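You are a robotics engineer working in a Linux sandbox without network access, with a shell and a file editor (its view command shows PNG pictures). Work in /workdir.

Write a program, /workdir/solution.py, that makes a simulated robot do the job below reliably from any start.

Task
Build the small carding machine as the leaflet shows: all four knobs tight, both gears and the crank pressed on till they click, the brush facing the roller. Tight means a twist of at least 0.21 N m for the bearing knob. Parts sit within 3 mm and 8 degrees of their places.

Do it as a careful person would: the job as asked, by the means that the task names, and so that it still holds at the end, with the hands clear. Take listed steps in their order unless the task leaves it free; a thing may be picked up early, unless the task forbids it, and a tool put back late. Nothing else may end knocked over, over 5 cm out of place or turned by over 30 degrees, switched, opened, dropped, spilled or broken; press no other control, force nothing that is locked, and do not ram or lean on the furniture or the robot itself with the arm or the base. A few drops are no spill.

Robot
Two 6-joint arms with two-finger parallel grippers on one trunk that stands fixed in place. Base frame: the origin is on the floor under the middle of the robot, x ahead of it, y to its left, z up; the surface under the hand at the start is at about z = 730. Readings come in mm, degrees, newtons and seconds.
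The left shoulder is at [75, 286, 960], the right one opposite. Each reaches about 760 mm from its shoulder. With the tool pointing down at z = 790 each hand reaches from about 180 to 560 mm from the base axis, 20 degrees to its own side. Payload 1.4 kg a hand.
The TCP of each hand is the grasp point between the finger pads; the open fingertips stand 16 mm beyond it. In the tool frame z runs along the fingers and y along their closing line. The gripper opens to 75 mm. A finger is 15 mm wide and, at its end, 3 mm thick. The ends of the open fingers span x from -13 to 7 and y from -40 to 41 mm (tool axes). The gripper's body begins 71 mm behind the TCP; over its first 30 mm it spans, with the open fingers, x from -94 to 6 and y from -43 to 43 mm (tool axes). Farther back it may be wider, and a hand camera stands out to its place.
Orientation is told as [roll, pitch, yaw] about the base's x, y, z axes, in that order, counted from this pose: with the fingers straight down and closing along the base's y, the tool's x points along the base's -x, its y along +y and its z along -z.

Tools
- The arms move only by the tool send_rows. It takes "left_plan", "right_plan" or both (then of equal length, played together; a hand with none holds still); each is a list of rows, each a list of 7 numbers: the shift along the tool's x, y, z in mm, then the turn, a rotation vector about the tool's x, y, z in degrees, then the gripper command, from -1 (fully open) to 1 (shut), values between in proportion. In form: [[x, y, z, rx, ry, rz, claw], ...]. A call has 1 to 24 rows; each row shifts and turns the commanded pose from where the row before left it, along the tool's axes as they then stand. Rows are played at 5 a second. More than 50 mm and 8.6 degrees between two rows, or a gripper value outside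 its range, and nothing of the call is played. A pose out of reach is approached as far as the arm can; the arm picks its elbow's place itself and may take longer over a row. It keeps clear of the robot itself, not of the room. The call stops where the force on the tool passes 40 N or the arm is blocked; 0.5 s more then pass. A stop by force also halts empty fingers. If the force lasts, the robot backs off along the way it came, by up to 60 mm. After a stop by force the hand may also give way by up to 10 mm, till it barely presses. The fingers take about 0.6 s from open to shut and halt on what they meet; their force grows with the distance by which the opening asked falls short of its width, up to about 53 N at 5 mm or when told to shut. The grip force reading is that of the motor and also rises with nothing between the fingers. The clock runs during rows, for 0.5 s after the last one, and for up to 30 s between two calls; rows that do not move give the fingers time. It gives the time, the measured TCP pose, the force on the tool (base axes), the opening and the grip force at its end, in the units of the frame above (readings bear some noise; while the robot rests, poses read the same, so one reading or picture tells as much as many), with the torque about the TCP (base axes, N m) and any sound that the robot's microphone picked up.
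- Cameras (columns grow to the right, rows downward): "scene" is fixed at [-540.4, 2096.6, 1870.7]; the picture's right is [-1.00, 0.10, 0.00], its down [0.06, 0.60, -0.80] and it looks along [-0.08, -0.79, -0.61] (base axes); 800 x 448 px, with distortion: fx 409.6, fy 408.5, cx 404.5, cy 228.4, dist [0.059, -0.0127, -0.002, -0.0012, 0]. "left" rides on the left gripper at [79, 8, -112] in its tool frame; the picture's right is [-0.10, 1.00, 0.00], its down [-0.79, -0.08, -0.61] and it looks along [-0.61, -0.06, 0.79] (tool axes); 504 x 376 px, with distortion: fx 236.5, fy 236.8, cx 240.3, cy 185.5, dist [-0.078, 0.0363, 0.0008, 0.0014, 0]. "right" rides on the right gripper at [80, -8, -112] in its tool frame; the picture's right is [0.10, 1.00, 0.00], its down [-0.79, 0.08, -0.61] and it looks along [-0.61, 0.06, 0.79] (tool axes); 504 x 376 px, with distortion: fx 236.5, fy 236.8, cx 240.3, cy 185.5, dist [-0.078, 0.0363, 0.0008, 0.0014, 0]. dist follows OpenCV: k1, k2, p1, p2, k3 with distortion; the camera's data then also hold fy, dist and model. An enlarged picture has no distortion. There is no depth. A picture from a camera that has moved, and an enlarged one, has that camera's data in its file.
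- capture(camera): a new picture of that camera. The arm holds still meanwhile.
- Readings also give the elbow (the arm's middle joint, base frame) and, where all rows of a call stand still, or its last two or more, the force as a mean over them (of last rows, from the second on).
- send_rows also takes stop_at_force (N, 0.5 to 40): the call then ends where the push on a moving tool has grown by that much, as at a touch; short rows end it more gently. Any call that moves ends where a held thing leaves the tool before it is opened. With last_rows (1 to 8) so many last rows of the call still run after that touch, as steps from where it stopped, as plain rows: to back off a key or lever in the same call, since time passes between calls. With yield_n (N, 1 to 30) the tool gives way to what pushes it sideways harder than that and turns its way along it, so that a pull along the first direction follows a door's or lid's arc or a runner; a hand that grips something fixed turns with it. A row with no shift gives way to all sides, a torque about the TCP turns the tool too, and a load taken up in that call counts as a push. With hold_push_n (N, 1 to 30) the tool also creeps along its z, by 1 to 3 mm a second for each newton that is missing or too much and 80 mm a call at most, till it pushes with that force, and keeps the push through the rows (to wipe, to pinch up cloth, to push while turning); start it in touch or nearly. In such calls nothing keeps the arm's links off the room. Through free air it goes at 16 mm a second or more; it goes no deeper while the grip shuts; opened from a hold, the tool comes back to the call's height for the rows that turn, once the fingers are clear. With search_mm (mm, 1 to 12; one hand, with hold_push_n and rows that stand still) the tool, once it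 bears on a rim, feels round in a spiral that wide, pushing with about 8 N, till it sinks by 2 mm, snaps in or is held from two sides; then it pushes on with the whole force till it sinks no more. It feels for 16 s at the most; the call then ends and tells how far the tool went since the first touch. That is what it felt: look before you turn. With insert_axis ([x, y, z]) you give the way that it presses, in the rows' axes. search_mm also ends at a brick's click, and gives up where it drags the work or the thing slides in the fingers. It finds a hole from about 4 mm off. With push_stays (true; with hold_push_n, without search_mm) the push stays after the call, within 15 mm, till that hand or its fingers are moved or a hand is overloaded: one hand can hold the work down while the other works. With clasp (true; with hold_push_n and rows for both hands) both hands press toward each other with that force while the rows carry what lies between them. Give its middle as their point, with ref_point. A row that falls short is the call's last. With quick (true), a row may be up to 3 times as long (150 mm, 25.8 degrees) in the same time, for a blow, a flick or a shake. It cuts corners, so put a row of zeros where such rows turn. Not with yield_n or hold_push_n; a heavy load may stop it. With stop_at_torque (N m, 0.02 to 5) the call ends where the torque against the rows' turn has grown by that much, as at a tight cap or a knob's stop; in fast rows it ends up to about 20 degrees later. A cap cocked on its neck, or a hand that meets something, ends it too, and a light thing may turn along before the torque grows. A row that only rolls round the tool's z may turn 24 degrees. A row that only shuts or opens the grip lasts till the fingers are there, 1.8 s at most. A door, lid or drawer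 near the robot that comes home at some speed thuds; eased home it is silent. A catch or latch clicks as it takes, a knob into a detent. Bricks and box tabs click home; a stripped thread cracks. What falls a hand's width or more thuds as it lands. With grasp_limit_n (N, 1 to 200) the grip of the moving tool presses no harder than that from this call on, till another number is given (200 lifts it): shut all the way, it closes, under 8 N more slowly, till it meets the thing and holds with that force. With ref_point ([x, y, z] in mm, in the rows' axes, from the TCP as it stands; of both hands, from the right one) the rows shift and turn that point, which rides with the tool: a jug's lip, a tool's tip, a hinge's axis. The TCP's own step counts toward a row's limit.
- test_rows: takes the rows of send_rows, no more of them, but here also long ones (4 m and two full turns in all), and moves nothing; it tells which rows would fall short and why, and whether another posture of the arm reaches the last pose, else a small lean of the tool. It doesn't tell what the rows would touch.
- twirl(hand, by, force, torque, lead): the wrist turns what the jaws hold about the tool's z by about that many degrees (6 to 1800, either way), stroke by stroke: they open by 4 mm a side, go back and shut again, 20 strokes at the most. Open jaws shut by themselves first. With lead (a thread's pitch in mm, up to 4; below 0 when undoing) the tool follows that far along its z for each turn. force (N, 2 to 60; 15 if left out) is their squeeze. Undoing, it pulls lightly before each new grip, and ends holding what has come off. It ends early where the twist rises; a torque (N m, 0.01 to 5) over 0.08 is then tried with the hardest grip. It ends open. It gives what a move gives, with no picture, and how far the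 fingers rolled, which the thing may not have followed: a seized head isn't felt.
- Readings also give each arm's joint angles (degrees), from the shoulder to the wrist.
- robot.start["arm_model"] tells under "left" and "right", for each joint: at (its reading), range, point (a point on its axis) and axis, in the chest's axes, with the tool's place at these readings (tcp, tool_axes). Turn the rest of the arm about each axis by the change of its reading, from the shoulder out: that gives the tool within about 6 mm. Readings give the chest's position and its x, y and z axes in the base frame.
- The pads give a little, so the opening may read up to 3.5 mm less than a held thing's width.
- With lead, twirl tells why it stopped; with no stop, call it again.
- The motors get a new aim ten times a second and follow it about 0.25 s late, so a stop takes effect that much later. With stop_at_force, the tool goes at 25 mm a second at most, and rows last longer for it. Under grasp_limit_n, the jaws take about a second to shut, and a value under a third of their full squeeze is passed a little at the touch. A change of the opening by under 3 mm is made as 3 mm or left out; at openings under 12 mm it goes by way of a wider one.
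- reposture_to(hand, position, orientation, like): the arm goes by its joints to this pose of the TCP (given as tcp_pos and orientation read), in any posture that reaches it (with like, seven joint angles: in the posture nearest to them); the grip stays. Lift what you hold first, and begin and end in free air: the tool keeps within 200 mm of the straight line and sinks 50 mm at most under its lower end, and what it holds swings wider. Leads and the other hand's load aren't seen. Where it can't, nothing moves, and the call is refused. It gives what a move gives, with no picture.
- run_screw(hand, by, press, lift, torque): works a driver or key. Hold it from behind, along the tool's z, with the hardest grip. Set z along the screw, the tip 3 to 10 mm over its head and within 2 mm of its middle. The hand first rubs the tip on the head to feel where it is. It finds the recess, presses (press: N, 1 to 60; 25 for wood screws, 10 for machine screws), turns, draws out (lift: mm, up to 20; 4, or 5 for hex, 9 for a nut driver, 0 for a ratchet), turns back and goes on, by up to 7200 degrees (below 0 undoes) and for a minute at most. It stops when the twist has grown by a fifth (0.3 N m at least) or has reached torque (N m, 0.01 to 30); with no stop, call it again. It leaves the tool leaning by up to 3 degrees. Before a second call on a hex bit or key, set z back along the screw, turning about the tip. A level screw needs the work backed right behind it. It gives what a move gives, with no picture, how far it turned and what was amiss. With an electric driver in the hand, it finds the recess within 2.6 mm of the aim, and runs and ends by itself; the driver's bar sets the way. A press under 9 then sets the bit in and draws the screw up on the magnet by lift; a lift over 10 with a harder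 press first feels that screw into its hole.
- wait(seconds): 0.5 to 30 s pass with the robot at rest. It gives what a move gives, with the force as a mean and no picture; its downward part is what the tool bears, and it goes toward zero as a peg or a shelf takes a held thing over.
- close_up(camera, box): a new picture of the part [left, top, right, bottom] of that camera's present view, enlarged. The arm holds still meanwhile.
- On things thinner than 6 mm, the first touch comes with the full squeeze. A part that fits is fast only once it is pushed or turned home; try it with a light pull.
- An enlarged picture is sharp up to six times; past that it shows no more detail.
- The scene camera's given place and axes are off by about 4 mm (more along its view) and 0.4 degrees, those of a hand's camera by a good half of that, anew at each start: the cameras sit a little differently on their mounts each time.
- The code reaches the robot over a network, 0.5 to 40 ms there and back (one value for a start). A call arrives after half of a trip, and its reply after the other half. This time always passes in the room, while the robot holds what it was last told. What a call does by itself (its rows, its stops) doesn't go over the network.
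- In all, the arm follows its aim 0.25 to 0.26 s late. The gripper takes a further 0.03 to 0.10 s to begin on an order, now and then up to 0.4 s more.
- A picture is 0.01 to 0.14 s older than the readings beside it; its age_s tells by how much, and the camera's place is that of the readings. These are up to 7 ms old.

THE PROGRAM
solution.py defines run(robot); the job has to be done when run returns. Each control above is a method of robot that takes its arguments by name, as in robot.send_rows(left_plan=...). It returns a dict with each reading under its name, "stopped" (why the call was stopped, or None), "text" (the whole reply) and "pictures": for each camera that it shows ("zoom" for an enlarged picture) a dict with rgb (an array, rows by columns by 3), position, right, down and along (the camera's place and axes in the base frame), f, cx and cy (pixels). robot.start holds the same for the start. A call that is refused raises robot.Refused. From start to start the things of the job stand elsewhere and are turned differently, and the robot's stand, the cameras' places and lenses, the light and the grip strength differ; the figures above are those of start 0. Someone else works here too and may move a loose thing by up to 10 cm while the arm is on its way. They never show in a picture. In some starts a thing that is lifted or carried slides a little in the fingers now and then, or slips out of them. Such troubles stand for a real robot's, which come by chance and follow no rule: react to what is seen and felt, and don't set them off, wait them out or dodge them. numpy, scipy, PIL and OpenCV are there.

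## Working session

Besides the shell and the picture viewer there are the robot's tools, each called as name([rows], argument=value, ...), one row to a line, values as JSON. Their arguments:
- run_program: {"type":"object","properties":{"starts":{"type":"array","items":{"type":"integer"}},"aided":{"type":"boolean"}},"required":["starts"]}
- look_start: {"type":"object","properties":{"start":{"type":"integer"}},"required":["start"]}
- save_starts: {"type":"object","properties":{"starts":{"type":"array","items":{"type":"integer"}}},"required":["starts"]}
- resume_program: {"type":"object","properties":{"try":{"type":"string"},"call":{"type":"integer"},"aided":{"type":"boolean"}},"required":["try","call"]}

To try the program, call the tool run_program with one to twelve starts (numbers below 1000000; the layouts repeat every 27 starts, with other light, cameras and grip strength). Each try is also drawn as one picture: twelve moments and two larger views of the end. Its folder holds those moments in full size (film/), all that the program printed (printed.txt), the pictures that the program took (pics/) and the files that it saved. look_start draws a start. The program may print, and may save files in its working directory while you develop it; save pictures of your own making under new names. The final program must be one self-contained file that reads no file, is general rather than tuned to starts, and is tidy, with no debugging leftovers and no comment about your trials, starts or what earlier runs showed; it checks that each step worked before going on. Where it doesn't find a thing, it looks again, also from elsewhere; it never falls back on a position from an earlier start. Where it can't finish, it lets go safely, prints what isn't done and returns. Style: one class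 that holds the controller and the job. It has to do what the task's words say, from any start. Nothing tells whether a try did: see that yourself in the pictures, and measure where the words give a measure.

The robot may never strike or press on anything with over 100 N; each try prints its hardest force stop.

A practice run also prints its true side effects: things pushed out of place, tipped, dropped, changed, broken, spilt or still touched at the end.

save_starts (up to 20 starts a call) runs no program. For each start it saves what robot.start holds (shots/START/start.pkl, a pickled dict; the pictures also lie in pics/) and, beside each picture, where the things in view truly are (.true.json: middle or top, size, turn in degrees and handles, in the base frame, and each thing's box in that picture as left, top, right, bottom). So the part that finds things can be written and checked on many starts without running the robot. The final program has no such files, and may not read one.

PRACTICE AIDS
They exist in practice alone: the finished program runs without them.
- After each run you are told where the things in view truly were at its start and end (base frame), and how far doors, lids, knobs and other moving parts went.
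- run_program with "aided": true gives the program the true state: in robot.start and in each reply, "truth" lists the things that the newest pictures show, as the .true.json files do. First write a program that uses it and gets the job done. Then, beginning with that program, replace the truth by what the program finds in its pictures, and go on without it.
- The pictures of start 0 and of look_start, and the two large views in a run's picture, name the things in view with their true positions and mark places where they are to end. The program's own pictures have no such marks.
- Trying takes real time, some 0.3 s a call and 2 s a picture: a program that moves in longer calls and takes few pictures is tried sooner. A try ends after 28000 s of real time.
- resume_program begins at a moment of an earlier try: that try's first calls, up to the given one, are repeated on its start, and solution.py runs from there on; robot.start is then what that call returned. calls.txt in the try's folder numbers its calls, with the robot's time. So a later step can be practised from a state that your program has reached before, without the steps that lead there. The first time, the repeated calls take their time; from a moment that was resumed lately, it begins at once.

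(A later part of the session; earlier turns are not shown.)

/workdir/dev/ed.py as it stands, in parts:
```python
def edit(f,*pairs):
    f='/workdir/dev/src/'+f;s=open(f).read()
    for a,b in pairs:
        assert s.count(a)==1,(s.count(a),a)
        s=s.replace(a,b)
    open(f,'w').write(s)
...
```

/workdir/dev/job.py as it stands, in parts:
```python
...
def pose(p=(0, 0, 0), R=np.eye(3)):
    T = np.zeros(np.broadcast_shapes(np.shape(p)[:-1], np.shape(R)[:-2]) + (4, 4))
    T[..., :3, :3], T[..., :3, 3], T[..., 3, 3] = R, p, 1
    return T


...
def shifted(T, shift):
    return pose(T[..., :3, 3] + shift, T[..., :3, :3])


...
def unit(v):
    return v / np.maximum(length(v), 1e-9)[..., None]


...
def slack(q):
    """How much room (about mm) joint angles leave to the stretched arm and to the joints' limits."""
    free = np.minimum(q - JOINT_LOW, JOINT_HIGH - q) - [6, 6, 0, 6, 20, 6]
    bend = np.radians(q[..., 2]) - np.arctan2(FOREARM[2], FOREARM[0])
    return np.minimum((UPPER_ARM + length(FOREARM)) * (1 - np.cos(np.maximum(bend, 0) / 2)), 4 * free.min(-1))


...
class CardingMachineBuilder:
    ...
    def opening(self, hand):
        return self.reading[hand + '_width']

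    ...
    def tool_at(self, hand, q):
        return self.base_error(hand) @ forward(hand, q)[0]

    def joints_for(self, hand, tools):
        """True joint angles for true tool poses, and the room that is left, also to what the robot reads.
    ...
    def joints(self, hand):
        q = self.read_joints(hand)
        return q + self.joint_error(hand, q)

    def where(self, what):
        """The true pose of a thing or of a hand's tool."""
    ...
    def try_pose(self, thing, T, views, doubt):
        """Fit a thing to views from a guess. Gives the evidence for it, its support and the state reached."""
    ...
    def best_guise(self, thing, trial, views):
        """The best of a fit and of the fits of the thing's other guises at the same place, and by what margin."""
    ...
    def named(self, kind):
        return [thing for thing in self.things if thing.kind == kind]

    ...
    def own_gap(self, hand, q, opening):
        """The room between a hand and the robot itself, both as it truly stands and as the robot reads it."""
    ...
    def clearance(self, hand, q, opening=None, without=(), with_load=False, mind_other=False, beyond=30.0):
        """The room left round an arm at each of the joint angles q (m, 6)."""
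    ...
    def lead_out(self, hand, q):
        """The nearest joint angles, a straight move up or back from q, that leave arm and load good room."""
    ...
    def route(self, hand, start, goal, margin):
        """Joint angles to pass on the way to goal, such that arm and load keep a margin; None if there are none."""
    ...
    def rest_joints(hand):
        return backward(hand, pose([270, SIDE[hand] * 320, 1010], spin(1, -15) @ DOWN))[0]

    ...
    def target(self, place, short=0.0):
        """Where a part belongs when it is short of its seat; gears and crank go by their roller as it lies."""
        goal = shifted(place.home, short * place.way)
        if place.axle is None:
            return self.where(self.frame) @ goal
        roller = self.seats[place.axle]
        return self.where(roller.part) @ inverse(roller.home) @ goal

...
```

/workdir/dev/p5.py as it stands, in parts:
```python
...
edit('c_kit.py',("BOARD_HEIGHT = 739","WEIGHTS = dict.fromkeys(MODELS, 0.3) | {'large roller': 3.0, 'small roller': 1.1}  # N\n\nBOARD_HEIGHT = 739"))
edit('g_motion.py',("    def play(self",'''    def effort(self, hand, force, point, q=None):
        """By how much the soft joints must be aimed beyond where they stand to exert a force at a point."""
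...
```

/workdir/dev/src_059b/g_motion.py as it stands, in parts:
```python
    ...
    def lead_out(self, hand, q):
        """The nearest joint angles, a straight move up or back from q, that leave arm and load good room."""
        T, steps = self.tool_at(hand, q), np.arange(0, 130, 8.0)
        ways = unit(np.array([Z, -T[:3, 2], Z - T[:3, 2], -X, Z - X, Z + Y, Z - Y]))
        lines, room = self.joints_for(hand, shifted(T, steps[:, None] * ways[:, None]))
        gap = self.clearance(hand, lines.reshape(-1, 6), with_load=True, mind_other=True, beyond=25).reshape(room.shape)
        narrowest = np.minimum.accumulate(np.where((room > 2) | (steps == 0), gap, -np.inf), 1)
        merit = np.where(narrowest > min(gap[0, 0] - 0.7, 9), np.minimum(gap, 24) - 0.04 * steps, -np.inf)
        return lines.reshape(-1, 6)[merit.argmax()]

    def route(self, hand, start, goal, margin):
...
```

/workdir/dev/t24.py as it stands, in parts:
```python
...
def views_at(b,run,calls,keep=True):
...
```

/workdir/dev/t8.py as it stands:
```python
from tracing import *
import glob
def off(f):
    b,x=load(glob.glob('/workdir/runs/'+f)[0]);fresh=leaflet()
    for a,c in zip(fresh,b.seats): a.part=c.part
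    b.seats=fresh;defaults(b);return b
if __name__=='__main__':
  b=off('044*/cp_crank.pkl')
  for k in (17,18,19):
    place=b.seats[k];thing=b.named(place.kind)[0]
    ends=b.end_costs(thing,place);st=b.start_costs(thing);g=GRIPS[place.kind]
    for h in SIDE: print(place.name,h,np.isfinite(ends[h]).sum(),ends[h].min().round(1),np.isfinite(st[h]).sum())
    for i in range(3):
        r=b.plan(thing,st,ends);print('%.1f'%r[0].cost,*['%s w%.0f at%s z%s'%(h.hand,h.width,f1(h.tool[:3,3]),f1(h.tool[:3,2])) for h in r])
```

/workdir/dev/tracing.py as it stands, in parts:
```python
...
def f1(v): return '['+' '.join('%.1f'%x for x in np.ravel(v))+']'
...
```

```bash
cd /workdir/dev; export PYTHONPATH=/workdir/dev:$PYTHONPATH; cat > /tmp/b5.py <<'EOF'
from t24 import *
run='059_start79'
b=off(run+'/cp_brush.pkl');thing=b.named('brush')[0]
vs=views_at(b,run,(970,972));thing.left_at=None
t=b.try_pose(thing,b.where(thing),vs,[4,4,1.5,7,7,8]);print(t.evidence,t.support,f1(t.pose[:3,2]))
g=CardingMachineBuilder.best_guise(b,thing,t,vs);print(g.evidence,g.support,f1(g.pose[:3,2]),thing.margin)
# seated, wrong
for cp,calls in (('cp_t2.pkl',(1274,1275)),('cp_t2.pkl',(1279,1281))):
  b=off(run+'/'+cp);thing=b.named('brush')[0];place=b.seats[19]
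  vs=views_at(b,run,calls);thing.left_at=(b.frame,place.home)
  t=b.try_pose(thing,b.target(place),vs,[1,1,1.5,2,2,1]);print('wrong',t.evidence,t.support,f1(t.pose[:3,2]))
  g=CardingMachineBuilder.best_guise(b,thing,t,vs);print(g is t,g.evidence,g.support,f1(g.pose[:3,2]),thing.margin)
for s in (79,80,77,56,57,59,60,70,54):
  run='059_start%d'%s;L=open('/workdir/runs/%s/log.txt'%run).read().split('\n')
  n=int([l for l in L if '> review brush' in l][-1].split()[0])
  cl=[int(l.split()[0]) for l in open('/workdir/runs/%s/calls.txt'%run) if 'close_up' in l]
  calls=[c for c in (n+1,n+2) if c in cl]
  b=off(run+'/cp_last.pkl');thing=b.named('brush')[0];place=b.seats[19]
  vs=views_at(b,run,calls);thing.left_at=(b.frame,place.home)
  t=b.try_pose(thing,b.target(place),vs,[1,1,1.5,2,2,1])
  g=CardingMachineBuilder.best_guise(b,thing,t,vs);print(s,calls,g is t,'%.1f %.2f margin %.1f'%(g.evidence,g.support,thing.margin))
EOF
python3 /tmp/b5.py
```

```text
23.19711119549024 0.8700861721474408 [-1.0 0.0 -0.0]
37.85290284059481 0.8232857044083696 [1.0 -0.0 -0.0] 14.670182754835384
wrong -2.4962113163338113 0.3831817677510384 [0.0 0.0 1.0]
False 21.212216860392004 0.6738712677688115 [0.0 -0.2 -1.0] 14.71583373594727
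wrong 13.978075352009565 0.541692142234707 [-0.0 0.2 1.0]
False 25.876168395537977 0.6084457547164291 [0.0 -0.2 -1.0] 2.91371030099889
79 [1351, 1352] True 24.3 0.80 margin 20.4
80 [1362, 1363] True 0.0 0.41 margin 16.4
77 [1241, 1242] True 10.6 0.60 margin 17.1
56 [1588, 1589] True 4.2 0.52 margin 15.9
57 [1235, 1236] True 18.2 0.85 margin 18.4
59 [1522, 1523] True 22.2 0.81 margin 18.4
60 [1404, 1405] True 18.8 0.69 margin 21.6
70 [1328, 1329] True 23.1 0.79 margin 20.9
54 [1835, 1836] True 9.8 0.56 margin 21.7
```

```bash
cd /workdir/dev; export PYTHONPATH=/workdir/dev:$PYTHONPATH; cat > /tmp/b6.py <<'EOF'
from t8 import *
b=off('059_start70/cp_t3.pkl');h='left';q=b.joints(h)
print(f1(q),f1(b.where(h)[:3,3]),f1(b.where(h)[:3,2]),'room',slack(q))
print('clear',b.clearance(h,q[None],with_load=True,mind_other=True),'own',b.own_gap(h,q[None],b.opening(h)))
q1=b.lead_out(h,q);print(f1(q1),f1(b.tool_at(h,q1)[:3,3]),b.clearance(h,q1[None],with_load=True,mind_other=True),b.own_gap(h,q1[None],b.opening(h)))
T=b.tool_at(h,q)
for way in unit(np.array([Z, -T[:3, 2], Z - T[:3, 2], -X, Z - X, Z + Y, Z - Y, Y,-Y,X,Z+X])):
    l,r=b.joints_for(h,shifted(T,np.arange(0,130,16.)[:,None]*way));print(f1(way),r.round(),b.clearance(h,l,with_load=True,mind_other=True).round())
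for m in (22,11):print(b.route(h,q1,b.rest_joints(h),m))
EOF
python3 /tmp/b6.py; sed -n 748,760p ../runs/059_start70/log.txt | cut -c1-150; sed -n 800,812p ../runs/059_start70/log.txt | cut -c1-150
```

```text
[52.1 46.3 91.0 16.3 114.3 32.6] [404.4 -53.0 775.2] [0.6 -0.1 -0.8] room 112.94914773247056
clear [3.25] own [46.]
[53.3 47.0 85.1 22.1 114.9 33.9] [404.8 -69.7 792.5] [8.4] [46.]
[0.0 0.0 1.0] [111. 109. 106. 103.  99.  95.  90.  84.  78.] [ 3.  1. -0. -2. -3. 11. 22. 30. 30.]
[-0.6 0.1 0.8] [111. 115. 119. 122. 124. 126. 127. 128. 128.] [ 3.  3. 11.  9. 10. 11. 12. 10. 15.]
[-0.3 0.0 1.0] [111. 112. 113. 113. 112. 110. 108. 106. 103.] [ 3.  2.  4.  9. 13. 23. 30. 30. 30.]
[-1.0 -0.0 -0.0] [111. 120. 128. 136. 144. 151. 153. 150. 147.] [  3.  -2. -14. -10.  -7. -16. -32. -49. -50.]
[-0.7 0.0 0.7] [111. 116. 120. 124. 127. 130. 131. 132. 133.] [ 3.  4.  8.  3.  2.  4.  9. 12. 18.]
[0.0 0.7 0.7] [111. 119. 126. 132. 138. 144. 149. 153. 157.] [ 3. -9.  7.  7. -3. -3.  4.  9. 15.]
[0.0 -0.7 0.7] [111. 100.  89.  78.  67.  55.  43.  31.  19.] [ 3.  8.  2. -5.  4. 11. 12. 15. 18.]
[0.0 1.0 0.0] [111. 124. 136. 149. 161. 172. 184. 191. 195.] [ 3. -6.  2. -3.  1.  2. -1. -9. -9.]
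[-0.0 -1.0 -0.0] [111.  98.  85.  71.  58.  44.  31.  17.   3.] [ 3.  6. -6. -3.  8.  9.  9. 10. 12.]
[1.0 0.0 0.0] [111. 102.  92.  82.  71.  61.  50.  38.  27.] [  3. -11. -14. -20. -27. -33. -36. -36. -41.]
[0.7 0.0 0.7] [111. 103.  95.  86.  77.  67.  57.  47.  37.] [  3.  -3.  -9. -11. -13. -24. -27. -28. -20.]
None
None
 858  1394    look#180 r cam [-0.3 -0.4 -0.1] | frame 0.77/105  | brush 0.83/16 [-1.6 0.8 2.8 0.5 -1.1 -1.0]
 859  1396    settle right 1 miss [-1.4 1.1 -0.6]
 860  1397    > release brush bench
 861  1398     fingers right 21 -> 20.8
 862  1400    > inspect brush
 865  1402     look#181 r cam [-0.3 -1.9 0.6] | frame 0.70/23  | brush 0.78/169 [3.0 -0.3 -0.3 -0.1 1.9 -0.5]
 867  1406     mistrust right
 867  1406     look#182 r cam [-1.3 1.4 0.4] | frame 0.00/0  | brush 0.80/175 [1.3 0.6 -1.8 0.2 -0.7 -0.0]
 867  1406     find brush True 0.79 [589.9 -345.4 759.1] up [1.0 0.1 -0.0]
 867  1406  plan knob 25.4 left at[14.0 -0.0 16.5] z[-1.0 0.0 0.0] right at[-2.6 -0.7 34.5] z[0.3 0.1 -0.9]
 867  1406  > grasp knob
 868  1412   fingers left 46 -> 45.4
 870  1417   settle left 0 miss [0.3 -0.4 2.0]
 896  1480   look#194 l cam [-0.5 -1.1 1.3] | frame 0.00/0  | knob 0.97/39 [-0.6 0.3 0.5 -0.4 -4.3 -0.6]
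 897  1481   settle left 1 miss [-2.2 -0.5 0.1]
 898  1483   > release knob bench
 899  1484    fingers left 43 -> 42.6
 900  1485   > inspect knob
 903  1488    look#195 l cam [-0.1 -0.4 -0.2] | frame 0.00/0  | knob 0.82/84 [0.8 1.6 -1.3 0.0 -0.1 1.2]
 905  1490    look#196 l cam [0.8 0.7 -0.2] | frame 0.00/0  | knob 0.81/76 [0.9 -0.1 -0.9 -0.1 -0.1 -0.2]
 905  1490    find knob True 0.76 [584.0 325.4 752.6] up [-0.3 0.9 0.0]
 905  1490  plan knob 11.1 left at[9.0 5.2 33.0] z[-0.8 -0.4 -0.5]
 905  1490  > grasp knob
 906  1493   fingers left 38 -> 37.8
 908  1498   settle left 0 miss [-1.0 0.8 -0.1]
 909  1498   look#197 l cam [0.8 -1.2 -0.2] | frame 0.00/0  | knob 0.75/76 [0.7 -0.4 -0.2 0.9 0.3 -0.3]
```

```bash
cd /workdir/dev; export PYTHONPATH=/workdir/dev:$PYTHONPATH; cat > /tmp/e3.py <<'EOF'
from ed import *
edit('g_motion.py',("""        merit = np.where(narrowest > min(gap[0, 0] - 0.7, 9), np.minimum(gap, 24) - 0.04 * steps, -np.inf)
        return lines.reshape(-1, 6)[merit.argmax()]
""","""        merit = np.minimum(gap, 24) - 0.04 * steps - 6 * np.maximum(min(gap[0, 0] - 0.7, 9) - narrowest, 0)
        return lines.reshape(-1, 6)[np.where(narrowest > min(gap[0, 0] - 0.7, 1), merit, -np.inf).argmax()]
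"""))
EOF
python3 /tmp/e3.py; python3 build.py; python3 /tmp/b6.py | sed -n '3p;15,30p' | cut -c1-100; cd ..; cp -r dev/src dev/src_060; ./full.sh
```

```text
[53.3 47.0 85.1 22.1 114.9 33.9] [404.8 -69.7 792.5] [8.4] [46.]
None
None
```

```bash
cd /workdir/dev; export PYTHONPATH=/workdir/dev:$PYTHONPATH; sed -i 's/np.arange(0,130,16.)/np.arange(0,100,8.)/; s/print(f1(way),r.round(),/print(f1(way),/; s/mind_other=True).round())/mind_other=True).round(1))/' /tmp/b6.py; python3 /tmp/b6.py | sed -n '4,10p' | cut -c1-150
```

```text
[0.0 0.0 1.0] [ 3.2  1.   1.4 -0.2 -0.1  0.1 -1.9 -2.7 -2.6  3.7 11.5 16.5 22. ]
[-0.6 0.1 0.8] [ 3.2  1.1  2.7  7.1 11.   8.9  9.3  9.3  9.7  9.9 11.  11.2 11.6]
[-0.3 0.0 1.0] [ 3.2  0.8  1.8  0.8  3.8  5.5  9.4 10.8 13.  17.2 22.5 28.6 30. ]
[-1.0 -0.0 -0.0] [  3.2   4.7  -1.7  -8.6 -13.7 -13.4 -10.1  -7.5  -6.5  -8.  -16.1 -24.2 -32.4]
[-0.7 0.0 0.7] [3.2 1.9 4.4 5.9 7.9 3.8 2.8 3.4 2.3 4.6 4.2 7.1 8.6]
[0.0 0.7 0.7] [ 3.2 -3.2 -8.6 -0.7  6.8  7.8  7.2  2.9 -2.5 -2.  -2.7 -1.9  3.8]
[0.0 -0.7 0.7] [ 3.2  5.7  7.7  8.4  2.1 -1.3 -4.9 -1.7  3.9  9.2 11.3 12.1 12.4]
```

```bash
cd /workdir/dev; export PYTHONPATH=/workdir/dev:$PYTHONPATH; python3 - <<'EOF'
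from ed import *
edit('g_motion.py',("narrowest > min(gap[0, 0] - 0.7, 1), merit","narrowest > min(gap[0, 0] - 0.7, 0), merit"),("- 6 * np.maximum(min(gap","- 5 * np.maximum(min(gap"))
EOF
python3 build.py; python3 /tmp/b6.py | sed -n '3p;15,30p' | cut -c1-100; cd ..; rm -r dev/src_060; cp -r dev/src dev/src_060; ./full.sh
```

```text
[53.3 47.0 85.1 22.1 114.9 33.9] [404.8 -69.7 792.5] [8.4] [46.]
None
None
```

run_program(starts=[99,101,93,87,81,83,89,97,86,94,100,105])

```text
start 99: the program ran to its end; ended at 1011 s after 690 calls; force stops 0; side effects: none; picture: runs/060_start99/film.png
truly, at the start (base frame, mm): feed chute middle [527.0, 253.0, 749.0], turned 17.0 degrees; bearing block middle [595.0, 478.0, 747.0], turned 0.0 degrees; bearing cap middle [595.0, -238.0, 746.0], turned 0.0 degrees; brass washer middle [460.0, -20.0, 749.0], turned -90.0 degrees; bearing block middle [547.0, 535.0, 747.0], turned 179.0 degrees; bearing cap middle [551.0, -333.0, 744.0], turned 12.0 degrees; brass washer middle [460.0, -70.0, 749.0], turned -90.0 degrees; brass washer middle [460.0, -120.0, 749.0], turned -90.0 degrees; large carding roller middle [667.0, 377.0, 798.0], turned -90.0 degrees; small carding roller middle [674.0, -143.0, 768.0], turned -90.0 degrees; packer brush middle [486.0, 77.0, 758.0], turned -31.0 degrees; batt pick middle [535.0, 125.0, 793.0], turned -90.0 degrees; bearing knob middle [562.0, 45.0, 752.0], turned 61.0 degrees; bearing knob middle [448.0, 372.0, 755.0], turned -30.0 degrees; bearing knob middle [413.0, 218.0, 746.0], turned 19.0 degrees; bearing knob middle [417.0, -229.0, 746.0], turned 119.0 degrees
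truly, at the end (base frame, mm): feed chute middle [650.0, 238.0, 797.0], turned -86.0 degrees; bearing block middle [618.0, 114.0, 813.0], turned -86.0 degrees; bearing cap middle [618.0, 114.0, 828.0], turned 94.0 degrees; brass washer middle [611.0, 221.0, 837.0], turned -124.0 degrees; brass washer middle [460.0, -20.0, 749.0], turned -90.0 degrees; bearing block middle [698.0, 120.0, 813.0], turned 94.0 degrees; bearing cap middle [698.0, 120.0, 828.0], turned 94.0 degrees; brass washer middle [460.0, -70.0, 749.0], turned -90.0 degrees; brass washer middle [691.0, 227.0, 837.0], turned -108.0 degrees; large carding roller middle [648.0, 76.0, 821.0], turned -86.0 degrees; small carding roller middle [650.0, 157.0, 821.0], turned 94.0 degrees; packer brush middle [486.0, 77.0, 758.0], turned -29.0 degrees; batt pick middle [535.0, 125.0, 793.0], turned -90.0 degrees; bearing knob middle [562.0, 45.0, 752.0], turned 61.0 degrees; bearing knob middle [448.0, 372.0, 755.0], turned -30.0 degrees; bearing knob middle [413.0, 218.0, 746.0], turned 19.0 degrees
far right washer: the place of the far right washer is out of reach
far right washer: the place of the far right washer is out of reach
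far right washer: the place of the far right washer is out of reach
far right washer: the place of the far right washer is out of reach
far right washer: the place of the far right washer is out of reach
far right washer: the place of the far right washer is out of reach
Stopped: the far right washer could not be fitted.
Not done: far right washer, near right washer, far left knob, far right knob, near left knob, near right knob, large gear, small gear, crank, pick, brush

start 101: the program ran to its end; ended at 1098 s after 601 calls; force stops 0; side effects: none; picture: runs/060_start101/film.png
truly, at the start (base frame, mm): feed chute middle [485.0, 125.0, 749.0], turned -90.0 degrees; bearing block middle [545.0, 378.0, 747.0], turned 0.0 degrees; bearing cap middle [545.0, -338.0, 746.0], turned 0.0 degrees; brass washer middle [410.0, -70.0, 749.0], turned -90.0 degrees; brass washer middle [410.0, -120.0, 749.0], turned -90.0 degrees; bearing block middle [614.0, 458.0, 747.0], turned 13.0 degrees; bearing cap middle [622.0, -439.0, 739.0], turned 180.0 degrees; brass washer middle [410.0, -170.0, 749.0], turned -90.0 degrees; brass washer middle [410.0, -220.0, 749.0], turned -90.0 degrees; large carding roller middle [617.0, 278.0, 798.0], turned -90.0 degrees; small carding roller middle [624.0, -242.0, 768.0], turned -90.0 degrees; packer brush middle [526.0, -132.0, 766.0], turned -84.0 degrees; batt pick middle [485.0, 25.0, 793.0], turned -90.0 degrees; bearing knob middle [366.0, 168.0, 746.0], turned 103.0 degrees; bearing knob middle [547.0, 80.0, 755.0], turned 72.0 degrees; bearing knob middle [412.0, 249.0, 755.0], turned 38.0 degrees
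truly, at the end (base frame, mm): feed chute middle [621.0, -45.0, 797.0], turned -73.0 degrees; bearing block middle [617.0, -173.0, 813.0], turned -74.0 degrees; bearing cap middle [558.0, -537.0, 746.0], turned 4.0 degrees; brass washer middle [407.0, -278.0, 749.0], turned -86.0 degrees; brass washer middle [410.0, -328.0, 749.0], turned -86.0 degrees; bearing block middle [694.0, -151.0, 813.0], turned -73.0 degrees; bearing cap middle [639.0, -622.0, 739.0], turned -176.0 degrees; brass washer middle [413.0, -378.0, 749.0], turned -86.0 degrees; brass washer middle [416.0, -428.0, 749.0], turned -86.0 degrees; large carding roller middle [445.0, 657.0, 784.0], turned 66.0 degrees; small carding roller middle [630.0, -437.0, 768.0], turned -86.0 degrees; packer brush middle [526.0, -332.0, 766.0], turned -80.0 degrees; batt pick middle [476.0, -179.0, 793.0], turned 115.0 degrees; bearing knob middle [337.0, 156.0, 746.0], turned 69.0 degrees; bearing knob middle [407.0, -127.0, 755.0], turned 19.0 degrees; bearing knob middle [389.0, 40.0, 755.0], turned 41.0 degrees
large roller: stopped in row 9 (left hand): the arm was blocked
large roller: the right hand is held back
large roller: the right hand is held back
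large roller: the place of the large roller is out of reach
large roller: the place of the large roller is out of reach
large roller: the place of the large roller is out of reach
Stopped: the large roller could not be fitted.
Not done: large roller, small roller, far cap, near cap, far left washer, near left washer, far right washer, near right washer, far left knob, far right knob, near left knob, near right knob, large gear, small gear, crank, pick, brush

start 93: the program ran to its end; ended at 2129 s after 1385 calls; force stops 0; side effects: none; picture: runs/060_start93/film.png
truly, at the start (base frame, mm): feed chute middle [303.0, 212.0, 749.0], turned -44.0 degrees; bearing block middle [445.0, 478.0, 747.0], turned 0.0 degrees; bearing cap middle [445.0, -238.0, 746.0], turned 0.0 degrees; brass washer middle [310.0, 30.0, 749.0], turned -90.0 degrees; brass washer middle [310.0, -20.0, 749.0], turned -90.0 degrees; bearing block middle [445.0, 526.0, 747.0], turned 0.0 degrees; bearing cap middle [489.0, -337.0, 744.0], turned -28.0 degrees; brass washer middle [310.0, -70.0, 749.0], turned -90.0 degrees; brass washer middle [310.0, -120.0, 749.0], turned -90.0 degrees; large carding roller middle [517.0, 378.0, 798.0], turned -90.0 degrees; small carding roller middle [524.0, -142.0, 768.0], turned -90.0 degrees; packer brush middle [389.0, 66.0, 763.0], turned 140.0 degrees; batt pick middle [385.0, 125.0, 793.0], turned -90.0 degrees; bearing knob middle [280.0, 427.0, 755.0], turned -65.0 degrees; bearing knob middle [333.0, 440.0, 755.0], turned 15.0 degrees; bearing knob middle [449.0, 277.0, 755.0], turned -39.0 degrees
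truly, at the end (base frame, mm): feed chute middle [507.0, 229.0, 797.0], turned -84.0 degrees; bearing block middle [560.0, 111.0, 813.0], turned -84.0 degrees; bearing cap middle [481.0, 103.0, 828.0], turned 96.0 degrees; brass washer middle [549.0, 218.0, 837.0], turned -85.0 degrees; brass washer middle [469.0, 210.0, 837.0], turned -43.0 degrees; bearing block middle [481.0, 103.0, 813.0], turned -84.0 degrees; bearing cap middle [560.0, 111.0, 828.0], turned 96.0 degrees; brass washer middle [572.0, 3.0, 837.0], turned -85.0 degrees; brass washer middle [493.0, -4.0, 837.0], turned -83.0 degrees; large carding roller middle [513.0, 66.0, 821.0], turned -84.0 degrees; small carding roller middle [510.0, 147.0, 821.0], turned 96.0 degrees; packer brush middle [534.0, -11.0, 813.0], turned -84.0 degrees; batt pick middle [543.0, 283.0, 815.0], turned -99.0 degrees; bearing knob middle [469.0, 210.0, 855.0], turned 145.0 degrees; bearing knob middle [572.0, 4.0, 855.0], turned 7.0 degrees; bearing knob middle [548.0, 219.0, 855.0], turned -56.0 degrees
feed chute: stopped in row 3 (right hand): the arm was blocked
small roller: stopped in row 24 (right hand): the arm was blocked
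small roller: stopped in row 16 (right hand): the arm was blocked
small gear: stopped in row 1 (right hand): the arm was blocked
The carding machine is built.

start 87: the program ran to its end; ended at 2186 s after 1394 calls; force stops 0; side effects: none; picture: runs/060_start87/film.png
truly, at the start (base frame, mm): feed chute middle [385.0, 225.0, 749.0], turned -90.0 degrees; bearing block middle [445.0, 478.0, 747.0], turned 0.0 degrees; bearing cap middle [569.0, -237.0, 746.0], turned 175.0 degrees; brass washer middle [310.0, 30.0, 749.0], turned -90.0 degrees; brass washer middle [310.0, -20.0, 749.0], turned -90.0 degrees; bearing block middle [386.0, 553.0, 747.0], turned 7.0 degrees; bearing cap middle [379.0, -315.0, 746.0], turned -100.0 degrees; brass washer middle [310.0, -70.0, 749.0], turned -90.0 degrees; brass washer middle [310.0, -120.0, 749.0], turned -90.0 degrees; large carding roller middle [517.0, 378.0, 798.0], turned -90.0 degrees; small carding roller middle [524.0, -142.0, 768.0], turned -90.0 degrees; packer brush middle [434.0, 24.0, 763.0], turned 48.0 degrees; batt pick middle [385.0, 125.0, 793.0], turned -90.0 degrees; bearing knob middle [328.0, 167.0, 755.0], turned -178.0 degrees; bearing knob middle [289.0, 429.0, 755.0], turned 4.0 degrees; bearing knob middle [335.0, 356.0, 755.0], turned 46.0 degrees
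truly, at the end (base frame, mm): feed chute middle [505.0, 229.0, 797.0], turned -83.0 degrees; bearing block middle [479.0, 102.0, 813.0], turned -84.0 degrees; bearing cap middle [479.0, 102.0, 828.0], turned -84.0 degrees; brass washer middle [547.0, 219.0, 837.0], turned -124.0 degrees; brass washer middle [468.0, 209.0, 837.0], turned 137.0 degrees; bearing block middle [560.0, 111.0, 813.0], turned -84.0 degrees; bearing cap middle [560.0, 111.0, 828.0], turned -84.0 degrees; brass washer middle [572.0, 4.0, 837.0], turned -84.0 degrees; brass washer middle [491.0, -4.0, 837.0], turned -105.0 degrees; large carding roller middle [512.0, 65.0, 821.0], turned -84.0 degrees; small carding roller middle [510.0, 146.0, 821.0], turned 96.0 degrees; packer brush middle [533.0, -11.0, 813.0], turned -84.0 degrees; batt pick middle [542.0, 282.0, 815.0], turned -70.0 degrees; bearing knob middle [547.0, 218.0, 855.0], turned -113.0 degrees; bearing knob middle [468.0, 210.0, 855.0], turned -133.0 degrees; bearing knob middle [492.0, -5.0, 855.0], turned 18.0 degrees
The carding machine is built.

start 81: the program ran to its end; ended at 1263 s after 859 calls; force stops 0; side effects: sampler washer2 is still touched; picture: runs/060_start81/film.png
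truly, at the start (base frame, mm): feed chute middle [385.0, 249.0, 749.0], turned -92.0 degrees; bearing block middle [606.0, 329.0, 747.0], turned -7.0 degrees; bearing cap middle [502.0, -372.0, 746.0], turned 3.0 degrees; brass washer middle [410.0, -120.0, 749.0], turned -90.0 degrees; brass washer middle [410.0, -170.0, 749.0], turned -90.0 degrees; bearing block middle [620.0, 430.0, 739.0], turned 0.0 degrees; bearing cap middle [505.0, -477.0, 744.0], turned 173.0 degrees; brass washer middle [410.0, -220.0, 749.0], turned -90.0 degrees; brass washer middle [410.0, -270.0, 749.0], turned -90.0 degrees; large carding roller middle [617.0, 228.0, 798.0], turned -90.0 degrees; small carding roller middle [624.0, -292.0, 768.0], turned -90.0 degrees; packer brush middle [459.0, 21.0, 766.0], turned 46.0 degrees; batt pick middle [485.0, -25.0, 793.0], turned -90.0 degrees; bearing knob middle [360.0, 92.0, 746.0], turned 125.0 degrees; bearing knob middle [364.0, -141.0, 746.0], turned 175.0 degrees; bearing knob middle [527.0, -204.0, 755.0], turned -111.0 degrees
truly, at the end (base frame, mm): feed chute middle [599.0, 92.0, 797.0], turned -86.0 degrees; bearing block middle [648.0, -27.0, 813.0], turned -86.0 degrees; bearing cap middle [568.0, -32.0, 828.0], turned 94.0 degrees; brass washer middle [640.0, 81.0, 837.0], turned -109.0 degrees; brass washer middle [561.0, 75.0, 837.0], turned -98.0 degrees; bearing block middle [567.0, -33.0, 813.0], turned -86.0 degrees; bearing cap middle [647.0, -27.0, 828.0], turned -86.0 degrees; brass washer middle [259.0, -326.0, 999.0], turned 169.0 degrees; brass washer middle [655.0, -135.0, 837.0], turned -136.0 degrees; large carding roller middle [597.0, -71.0, 821.0], turned -86.0 degrees; small carding roller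 middle [598.0, 11.0, 821.0], turned 94.0 degrees; packer brush middle [440.0, 485.0, 757.0], turned -19.0 degrees; batt pick middle [485.0, -25.0, 793.0], turned -90.0 degrees; bearing knob middle [512.0, 207.0, 755.0], turned -162.0 degrees; bearing knob middle [360.0, 92.0, 746.0], turned 125.0 degrees; bearing knob middle [364.0, -141.0, 746.0], turned 175.0 degrees
near block: the right hand is held back
near cap: stopped in row 5 (right hand): the held thing left the tool
far right washer: stopped in row 5 (right hand): the held thing left the tool
near right washer: there is no free spot for the washer
near right washer: there is no free spot for the washer
near right washer: there is no free spot for the washer
near right washer: there is no free spot for the washer
near right washer: there is no free spot for the washer
near right washer: there is no free spot for the washer
Stopped: the near right washer could not be fitted.
Not done: near right washer, far left knob, far right knob, near left knob, near right knob, large gear, small gear, crank, pick, brush

start 83: the program ran to its end; ended at 2454 s after 1574 calls; force stops 0; side effects: none; picture: runs/060_start83/film.png
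truly, at the start (base frame, mm): feed chute middle [499.0, 89.0, 749.0], turned 73.0 degrees; bearing block middle [545.0, 328.0, 747.0], turned 0.0 degrees; bearing cap middle [633.0, -417.0, 746.0], turned 1.0 degrees; brass washer middle [410.0, -120.0, 749.0], turned -90.0 degrees; brass washer middle [410.0, -170.0, 749.0], turned -90.0 degrees; bearing block middle [458.0, 424.0, 739.0], turned -3.0 degrees; bearing cap middle [476.0, -496.0, 739.0], turned -4.0 degrees; brass washer middle [410.0, -220.0, 749.0], turned -90.0 degrees; brass washer middle [410.0, -270.0, 749.0], turned -90.0 degrees; large carding roller middle [617.0, 227.0, 798.0], turned -90.0 degrees; small carding roller middle [624.0, -293.0, 768.0], turned -90.0 degrees; packer brush middle [441.0, -130.0, 768.0], turned -137.0 degrees; batt pick middle [485.0, -25.0, 793.0], turned -90.0 degrees; bearing knob middle [419.0, 225.0, 755.0], turned 32.0 degrees; bearing knob middle [367.0, 150.0, 746.0], turned -74.0 degrees; bearing knob middle [386.0, 38.0, 755.0], turned 87.0 degrees
truly, at the end (base frame, mm): feed chute middle [601.0, 90.0, 797.0], turned 93.0 degrees; bearing block middle [647.0, -29.0, 813.0], turned -87.0 degrees; bearing cap middle [567.0, -33.0, 828.0], turned 93.0 degrees; brass washer middle [573.0, -142.0, 837.0], turned -93.0 degrees; brass washer middle [653.0, -137.0, 837.0], turned -66.0 degrees; bearing block middle [567.0, -34.0, 813.0], turned -87.0 degrees; bearing cap middle [647.0, -29.0, 828.0], turned 93.0 degrees; brass washer middle [640.0, 78.0, 837.0], turned -82.0 degrees; brass washer middle [561.0, 74.0, 837.0], turned -102.0 degrees; large carding roller middle [597.0, -72.0, 821.0], turned -87.0 degrees; small carding roller middle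 [599.0, 9.0, 821.0], turned 93.0 degrees; packer brush middle [614.0, -150.0, 813.0], turned -87.0 degrees; batt pick middle [639.0, 142.0, 815.0], turned -58.0 degrees; bearing knob middle [573.0, -142.0, 855.0], turned -35.0 degrees; bearing knob middle [561.0, 74.0, 855.0], turned -150.0 degrees; bearing knob middle [653.0, -137.0, 855.0], turned 42.0 degrees
The carding machine is built.

start 89: the program ran to its end; ended at 2495 s after 1577 calls; force stops 0; side effects: none; picture: runs/060_start89/film.png
truly, at the start (base frame, mm): feed chute middle [485.0, 75.0, 749.0], turned -90.0 degrees; bearing block middle [545.0, 328.0, 747.0], turned 0.0 degrees; bearing cap middle [545.0, -388.0, 746.0], turned 0.0 degrees; brass washer middle [410.0, -120.0, 749.0], turned -90.0 degrees; brass washer middle [410.0, -170.0, 749.0], turned -90.0 degrees; bearing block middle [625.0, 401.0, 747.0], turned -160.0 degrees; bearing cap middle [545.0, -436.0, 746.0], turned 0.0 degrees; brass washer middle [410.0, -220.0, 749.0], turned -90.0 degrees; brass washer middle [410.0, -270.0, 749.0], turned -90.0 degrees; large carding roller middle [617.0, 227.0, 798.0], turned -90.0 degrees; small carding roller middle [624.0, -293.0, 768.0], turned -90.0 degrees; packer brush middle [543.0, -115.0, 758.0], turned 14.0 degrees; batt pick middle [485.0, -25.0, 793.0], turned -90.0 degrees; bearing knob middle [513.0, 273.0, 755.0], turned 83.0 degrees; bearing knob middle [428.0, 244.0, 755.0], turned -142.0 degrees; bearing knob middle [379.0, 171.0, 755.0], turned 145.0 degrees
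truly, at the end (base frame, mm): feed chute middle [603.0, 90.0, 797.0], turned -87.0 degrees; bearing block middle [649.0, -30.0, 813.0], turned -87.0 degrees; bearing cap middle [649.0, -29.0, 828.0], turned 93.0 degrees; brass washer middle [643.0, 78.0, 837.0], turned -108.0 degrees; brass washer middle [564.0, 74.0, 837.0], turned -100.0 degrees; bearing block middle [569.0, -33.0, 813.0], turned 93.0 degrees; bearing cap middle [569.0, -33.0, 828.0], turned 93.0 degrees; brass washer middle [656.0, -137.0, 837.0], turned -134.0 degrees; brass washer middle [575.0, -141.0, 837.0], turned 62.0 degrees; large carding roller middle [599.0, -73.0, 821.0], turned -87.0 degrees; small carding roller middle [601.0, 9.0, 821.0], turned 92.0 degrees; packer brush middle [615.0, -150.0, 813.0], turned -86.0 degrees; batt pick middle [643.0, 143.0, 815.0], turned -59.0 degrees; bearing knob middle [575.0, -141.0, 855.0], turned 105.0 degrees; bearing knob middle [564.0, 74.0, 855.0], turned -157.0 degrees; bearing knob middle [655.0, -138.0, 855.0], turned 68.0 degrees
The carding machine is built.

start 97: the program ran to its end; ended at 2020 s after 1278 calls; force stops 0; side effects: none; picture: runs/060_start97/film.png
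truly, at the start (base frame, mm): feed chute middle [335.0, 75.0, 749.0], turned -90.0 degrees; bearing block middle [395.0, 328.0, 747.0], turned 0.0 degrees; bearing cap middle [395.0, -388.0, 746.0], turned 0.0 degrees; brass washer middle [260.0, -120.0, 749.0], turned -90.0 degrees; brass washer middle [260.0, -170.0, 749.0], turned -90.0 degrees; bearing block middle [371.0, 424.0, 744.0], turned -171.0 degrees; bearing cap middle [395.0, -436.0, 746.0], turned 0.0 degrees; brass washer middle [260.0, -220.0, 749.0], turned -90.0 degrees; brass washer middle [260.0, -270.0, 749.0], turned -90.0 degrees; large carding roller middle [467.0, 227.0, 798.0], turned -90.0 degrees; small carding roller middle [474.0, -293.0, 768.0], turned -90.0 degrees; packer brush middle [386.0, -120.0, 758.0], turned 70.0 degrees; batt pick middle [335.0, -25.0, 793.0], turned -90.0 degrees; bearing knob middle [410.0, -70.0, 752.0], turned -17.0 degrees; bearing knob middle [247.0, 274.0, 755.0], turned -115.0 degrees; bearing knob middle [214.0, 180.0, 746.0], turned -106.0 degrees
truly, at the end (base frame, mm): feed chute middle [487.0, 77.0, 797.0], turned -90.0 degrees; bearing block middle [526.0, -45.0, 813.0], turned -90.0 degrees; bearing cap middle [527.0, -45.0, 828.0], turned 90.0 degrees; brass washer middle [446.0, 63.0, 837.0], turned 150.0 degrees; brass washer middle [527.0, 62.0, 837.0], turned -91.0 degrees; bearing block middle [446.0, -46.0, 813.0], turned 90.0 degrees; bearing cap middle [446.0, -46.0, 828.0], turned 90.0 degrees; brass washer middle [447.0, -153.0, 837.0], turned 151.0 degrees; brass washer middle [527.0, -153.0, 837.0], turned -89.0 degrees; large carding roller middle [474.0, -86.0, 821.0], turned -90.0 degrees; small carding roller middle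 [480.0, -5.0, 821.0], turned -90.0 degrees; packer brush middle [486.0, -164.0, 813.0], turned -90.0 degrees; batt pick middle [528.0, 128.0, 815.0], turned -61.0 degrees; bearing knob middle [446.0, -153.0, 855.0], turned -37.0 degrees; bearing knob middle [526.0, 63.0, 855.0], turned -64.0 degrees; bearing knob middle [526.0, -153.0, 855.0], turned 124.0 degrees
The carding machine is built.

start 86: the program ran to its end; ended at 2426 s after 1495 calls; force stops 0; side effects: none; picture: runs/060_start86/film.png
truly, at the start (base frame, mm): feed chute middle [435.0, 175.0, 749.0], turned -90.0 degrees; bearing block middle [345.0, 410.0, 747.0], turned 93.0 degrees; bearing cap middle [495.0, -288.0, 746.0], turned 0.0 degrees; brass washer middle [360.0, -20.0, 749.0], turned -90.0 degrees; brass washer middle [360.0, -70.0, 749.0], turned -90.0 degrees; bearing block middle [462.0, 509.0, 747.0], turned -125.0 degrees; bearing cap middle [559.0, -323.0, 746.0], turned 179.0 degrees; brass washer middle [360.0, -120.0, 749.0], turned -90.0 degrees; brass washer middle [360.0, -170.0, 749.0], turned -90.0 degrees; large carding roller middle [567.0, 327.0, 798.0], turned -90.0 degrees; small carding roller middle [574.0, -193.0, 768.0], turned -90.0 degrees; packer brush middle [491.0, 40.0, 758.0], turned 6.0 degrees; batt pick middle [435.0, 75.0, 793.0], turned -90.0 degrees; bearing knob middle [362.0, 203.0, 755.0], turned -139.0 degrees; bearing knob middle [496.0, -98.0, 755.0], turned 155.0 degrees; bearing knob middle [354.0, 90.0, 755.0], turned 149.0 degrees
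truly, at the end (base frame, mm): feed chute middle [552.0, 189.0, 797.0], turned -89.0 degrees; bearing block middle [513.0, 67.0, 813.0], turned -89.0 degrees; bearing cap middle [594.0, 68.0, 828.0], turned 91.0 degrees; brass washer middle [512.0, 174.0, 837.0], turned -49.0 degrees; brass washer middle [593.0, 175.0, 837.0], turned -110.0 degrees; bearing block middle [594.0, 68.0, 813.0], turned 91.0 degrees; bearing cap middle [513.0, 67.0, 828.0], turned -89.0 degrees; brass washer middle [596.0, -41.0, 837.0], turned -9.0 degrees; brass washer middle [515.0, -41.0, 837.0], turned -89.0 degrees; large carding roller middle [542.0, 26.0, 821.0], turned -89.0 degrees; small carding roller middle [547.0, 108.0, 821.0], turned 90.0 degrees; packer brush middle [555.0, -51.0, 813.0], turned -88.0 degrees; batt pick middle [593.0, 240.0, 815.0], turned -58.0 degrees; bearing knob middle [512.0, 174.0, 855.0], turned 153.0 degrees; bearing knob middle [592.0, 176.0, 855.0], turned 77.0 degrees; bearing knob middle [595.0, -40.0, 855.0], turned 107.0 degrees
The carding machine is built.

start 94: the program ran to its end; ended at 2347 s after 1511 calls; force stops 0; side effects: none; picture: runs/060_start94/film.png
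truly, at the start (base frame, mm): feed chute middle [435.0, 175.0, 749.0], turned -90.0 degrees; bearing block middle [495.0, 428.0, 747.0], turned 0.0 degrees; bearing cap middle [534.0, -262.0, 746.0], turned 5.0 degrees; brass washer middle [360.0, -20.0, 749.0], turned -90.0 degrees; brass washer middle [360.0, -70.0, 749.0], turned -90.0 degrees; bearing block middle [495.0, 476.0, 747.0], turned 0.0 degrees; bearing cap middle [544.0, -347.0, 746.0], turned 1.0 degrees; brass washer middle [360.0, -120.0, 749.0], turned -90.0 degrees; brass washer middle [360.0, -170.0, 749.0], turned -90.0 degrees; large carding roller middle [567.0, 328.0, 798.0], turned -90.0 degrees; small carding roller middle [574.0, -192.0, 768.0], turned -90.0 degrees; packer brush middle [449.0, 6.0, 763.0], turned 126.0 degrees; batt pick middle [435.0, 75.0, 793.0], turned -90.0 degrees; bearing knob middle [498.0, -93.0, 755.0], turned 91.0 degrees; bearing knob middle [379.0, 296.0, 755.0], turned -139.0 degrees; bearing knob middle [474.0, -163.0, 755.0], turned 177.0 degrees
truly, at the end (base frame, mm): feed chute middle [554.0, 188.0, 797.0], turned -89.0 degrees; bearing block middle [596.0, 66.0, 813.0], turned -89.0 degrees; bearing cap middle [596.0, 66.0, 828.0], turned 91.0 degrees; brass washer middle [514.0, 173.0, 837.0], turned 102.0 degrees; brass washer middle [594.0, 173.0, 837.0], turned 169.0 degrees; bearing block middle [515.0, 65.0, 813.0], turned -89.0 degrees; bearing cap middle [515.0, 65.0, 828.0], turned 91.0 degrees; brass washer middle [518.0, -42.0, 837.0], turned -88.0 degrees; brass washer middle [598.0, -42.0, 837.0], turned 14.0 degrees; large carding roller middle [544.0, 25.0, 821.0], turned -89.0 degrees; small carding roller middle [549.0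, 106.0, 821.0], turned 91.0 degrees; packer brush middle [558.0, -53.0, 813.0], turned -89.0 degrees; batt pick middle [595.0, 238.0, 815.0], turned -55.0 degrees; bearing knob middle [594.0, 174.0, 855.0], turned 56.0 degrees; bearing knob middle [518.0, -43.0, 855.0], turned 101.0 degrees; bearing knob middle [598.0, -42.0, 855.0], turned -158.0 degrees
large roller: there is no clear way for the left arm
large roller: there is no clear way for the left arm
large roller: there is no clear way for the left arm
large roller: there is no clear way for the left arm
The carding machine is built.

start 100: the program ran to its end; ended at 2490 s after 1551 calls; force stops 0; side effects: none; picture: runs/060_start100/film.png
truly, at the start (base frame, mm): feed chute middle [435.0, 275.0, 749.0], turned -90.0 degrees; bearing block middle [495.0, 528.0, 747.0], turned 0.0 degrees; bearing cap middle [495.0, -188.0, 746.0], turned 0.0 degrees; brass washer middle [360.0, 80.0, 749.0], turned -90.0 degrees; brass washer middle [360.0, 30.0, 749.0], turned -90.0 degrees; bearing block middle [586.0, 571.0, 747.0], turned 2.0 degrees; bearing cap middle [577.0, -250.0, 746.0], turned 170.0 degrees; brass washer middle [360.0, -20.0, 749.0], turned -90.0 degrees; brass washer middle [360.0, -70.0, 749.0], turned -90.0 degrees; large carding roller middle [567.0, 427.0, 798.0], turned -90.0 degrees; small carding roller middle [574.0, -93.0, 768.0], turned -90.0 degrees; packer brush middle [436.0, 102.0, 756.0], turned 86.0 degrees; bearing knob middle [383.0, 458.0, 755.0], turned -79.0 degrees; bearing knob middle [475.0, 180.0, 755.0], turned -10.0 degrees; bearing knob middle [474.0, -26.0, 755.0], turned 45.0 degrees; bearing knob middle [390.0, 399.0, 755.0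], turned 2.0 degrees
truly, at the end (base frame, mm): feed chute middle [553.0, 291.0, 797.0], turned -89.0 degrees; bearing block middle [595.0, 169.0, 813.0], turned -89.0 degrees; bearing cap middle [595.0, 169.0, 828.0], turned -89.0 degrees; brass washer middle [513.0, 275.0, 837.0], turned -86.0 degrees; brass washer middle [597.0, 62.0, 837.0], turned -49.0 degrees; bearing block middle [515.0, 168.0, 813.0], turned -89.0 degrees; bearing cap middle [515.0, 168.0, 828.0], turned -89.0 degrees; brass washer middle [519.0, 60.0, 837.0], turned -144.0 degrees; brass washer middle [594.0, 278.0, 837.0], turned -81.0 degrees; large carding roller middle [543.0, 128.0, 821.0], turned -89.0 degrees; small carding roller middle [548.0, 209.0, 821.0], turned 91.0 degrees; packer brush middle [558.0, 50.0, 813.0], turned -88.0 degrees; batt pick middle [594.0, 342.0, 815.0], turned -74.0 degrees; bearing knob middle [598.0, 62.0, 855.0], turned -123.0 degrees; bearing knob middle [593.0, 278.0, 855.0], turned -16.0 degrees; bearing knob middle [513.0, 276.0, 855.0], turned 45.0 degrees
The carding machine is built.

start 105: the program ran to its end; ended at 2322 s after 1505 calls; force stops 0; side effects: none; picture: runs/060_start105/film.png
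truly, at the start (base frame, mm): feed chute middle [435.0, 125.0, 749.0], turned -90.0 degrees; bearing block middle [495.0, 378.0, 747.0], turned 0.0 degrees; bearing cap middle [566.0, -313.0, 746.0], turned -174.0 degrees; brass washer middle [360.0, -70.0, 749.0], turned -90.0 degrees; brass washer middle [360.0, -120.0, 749.0], turned -90.0 degrees; bearing block middle [495.0, 426.0, 747.0], turned 0.0 degrees; bearing cap middle [495.0, -386.0, 746.0], turned 0.0 degrees; brass washer middle [360.0, -170.0, 749.0], turned -90.0 degrees; brass washer middle [360.0, -220.0, 749.0], turned -90.0 degrees; large carding roller middle [567.0, 277.0, 798.0], turned -90.0 degrees; small carding roller middle [574.0, -243.0, 768.0], turned -90.0 degrees; packer brush middle [485.0, -55.0, 756.0], turned -121.0 degrees; batt pick middle [435.0, 25.0, 793.0], turned -90.0 degrees; bearing knob middle [349.0, 137.0, 755.0], turned -2.0 degrees; bearing knob middle [490.0, -13.0, 755.0], turned 40.0 degrees; bearing knob middle [337.0, 230.0, 755.0], turned -22.0 degrees
truly, at the end (base frame, mm): feed chute middle [550.0, 139.0, 797.0], turned -88.0 degrees; bearing block middle [514.0, 15.0, 813.0], turned -88.0 degrees; bearing cap middle [514.0, 15.0, 828.0], turned -88.0 degrees; brass washer middle [591.0, 126.0, 837.0], turned -100.0 degrees; brass washer middle [511.0, 123.0, 837.0], turned -99.0 degrees; bearing block middle [595.0, 18.0, 813.0], turned -88.0 degrees; bearing cap middle [595.0, 18.0, 828.0], turned 92.0 degrees; brass washer middle [599.0, -90.0, 837.0], turned -107.0 degrees; brass washer middle [519.0, -94.0, 837.0], turned -86.0 degrees; large carding roller middle [544.0, -24.0, 821.0], turned -88.0 degrees; small carding roller middle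 [548.0, 57.0, 821.0], turned 92.0 degrees; packer brush middle [560.0, -102.0, 813.0], turned -87.0 degrees; batt pick middle [589.0, 190.0, 815.0], turned -56.0 degrees; bearing knob middle [600.0, -90.0, 855.0], turned 23.0 degrees; bearing knob middle [590.0, 126.0, 855.0], turned 39.0 degrees; bearing knob middle [510.0, 122.0, 855.0], turned -1.0 degrees
far right knob: stopped in row 6 (right hand): the held thing left the tool
near right knob: stopped in row 5 (right hand): the held thing left the tool
The carding machine is built.
```

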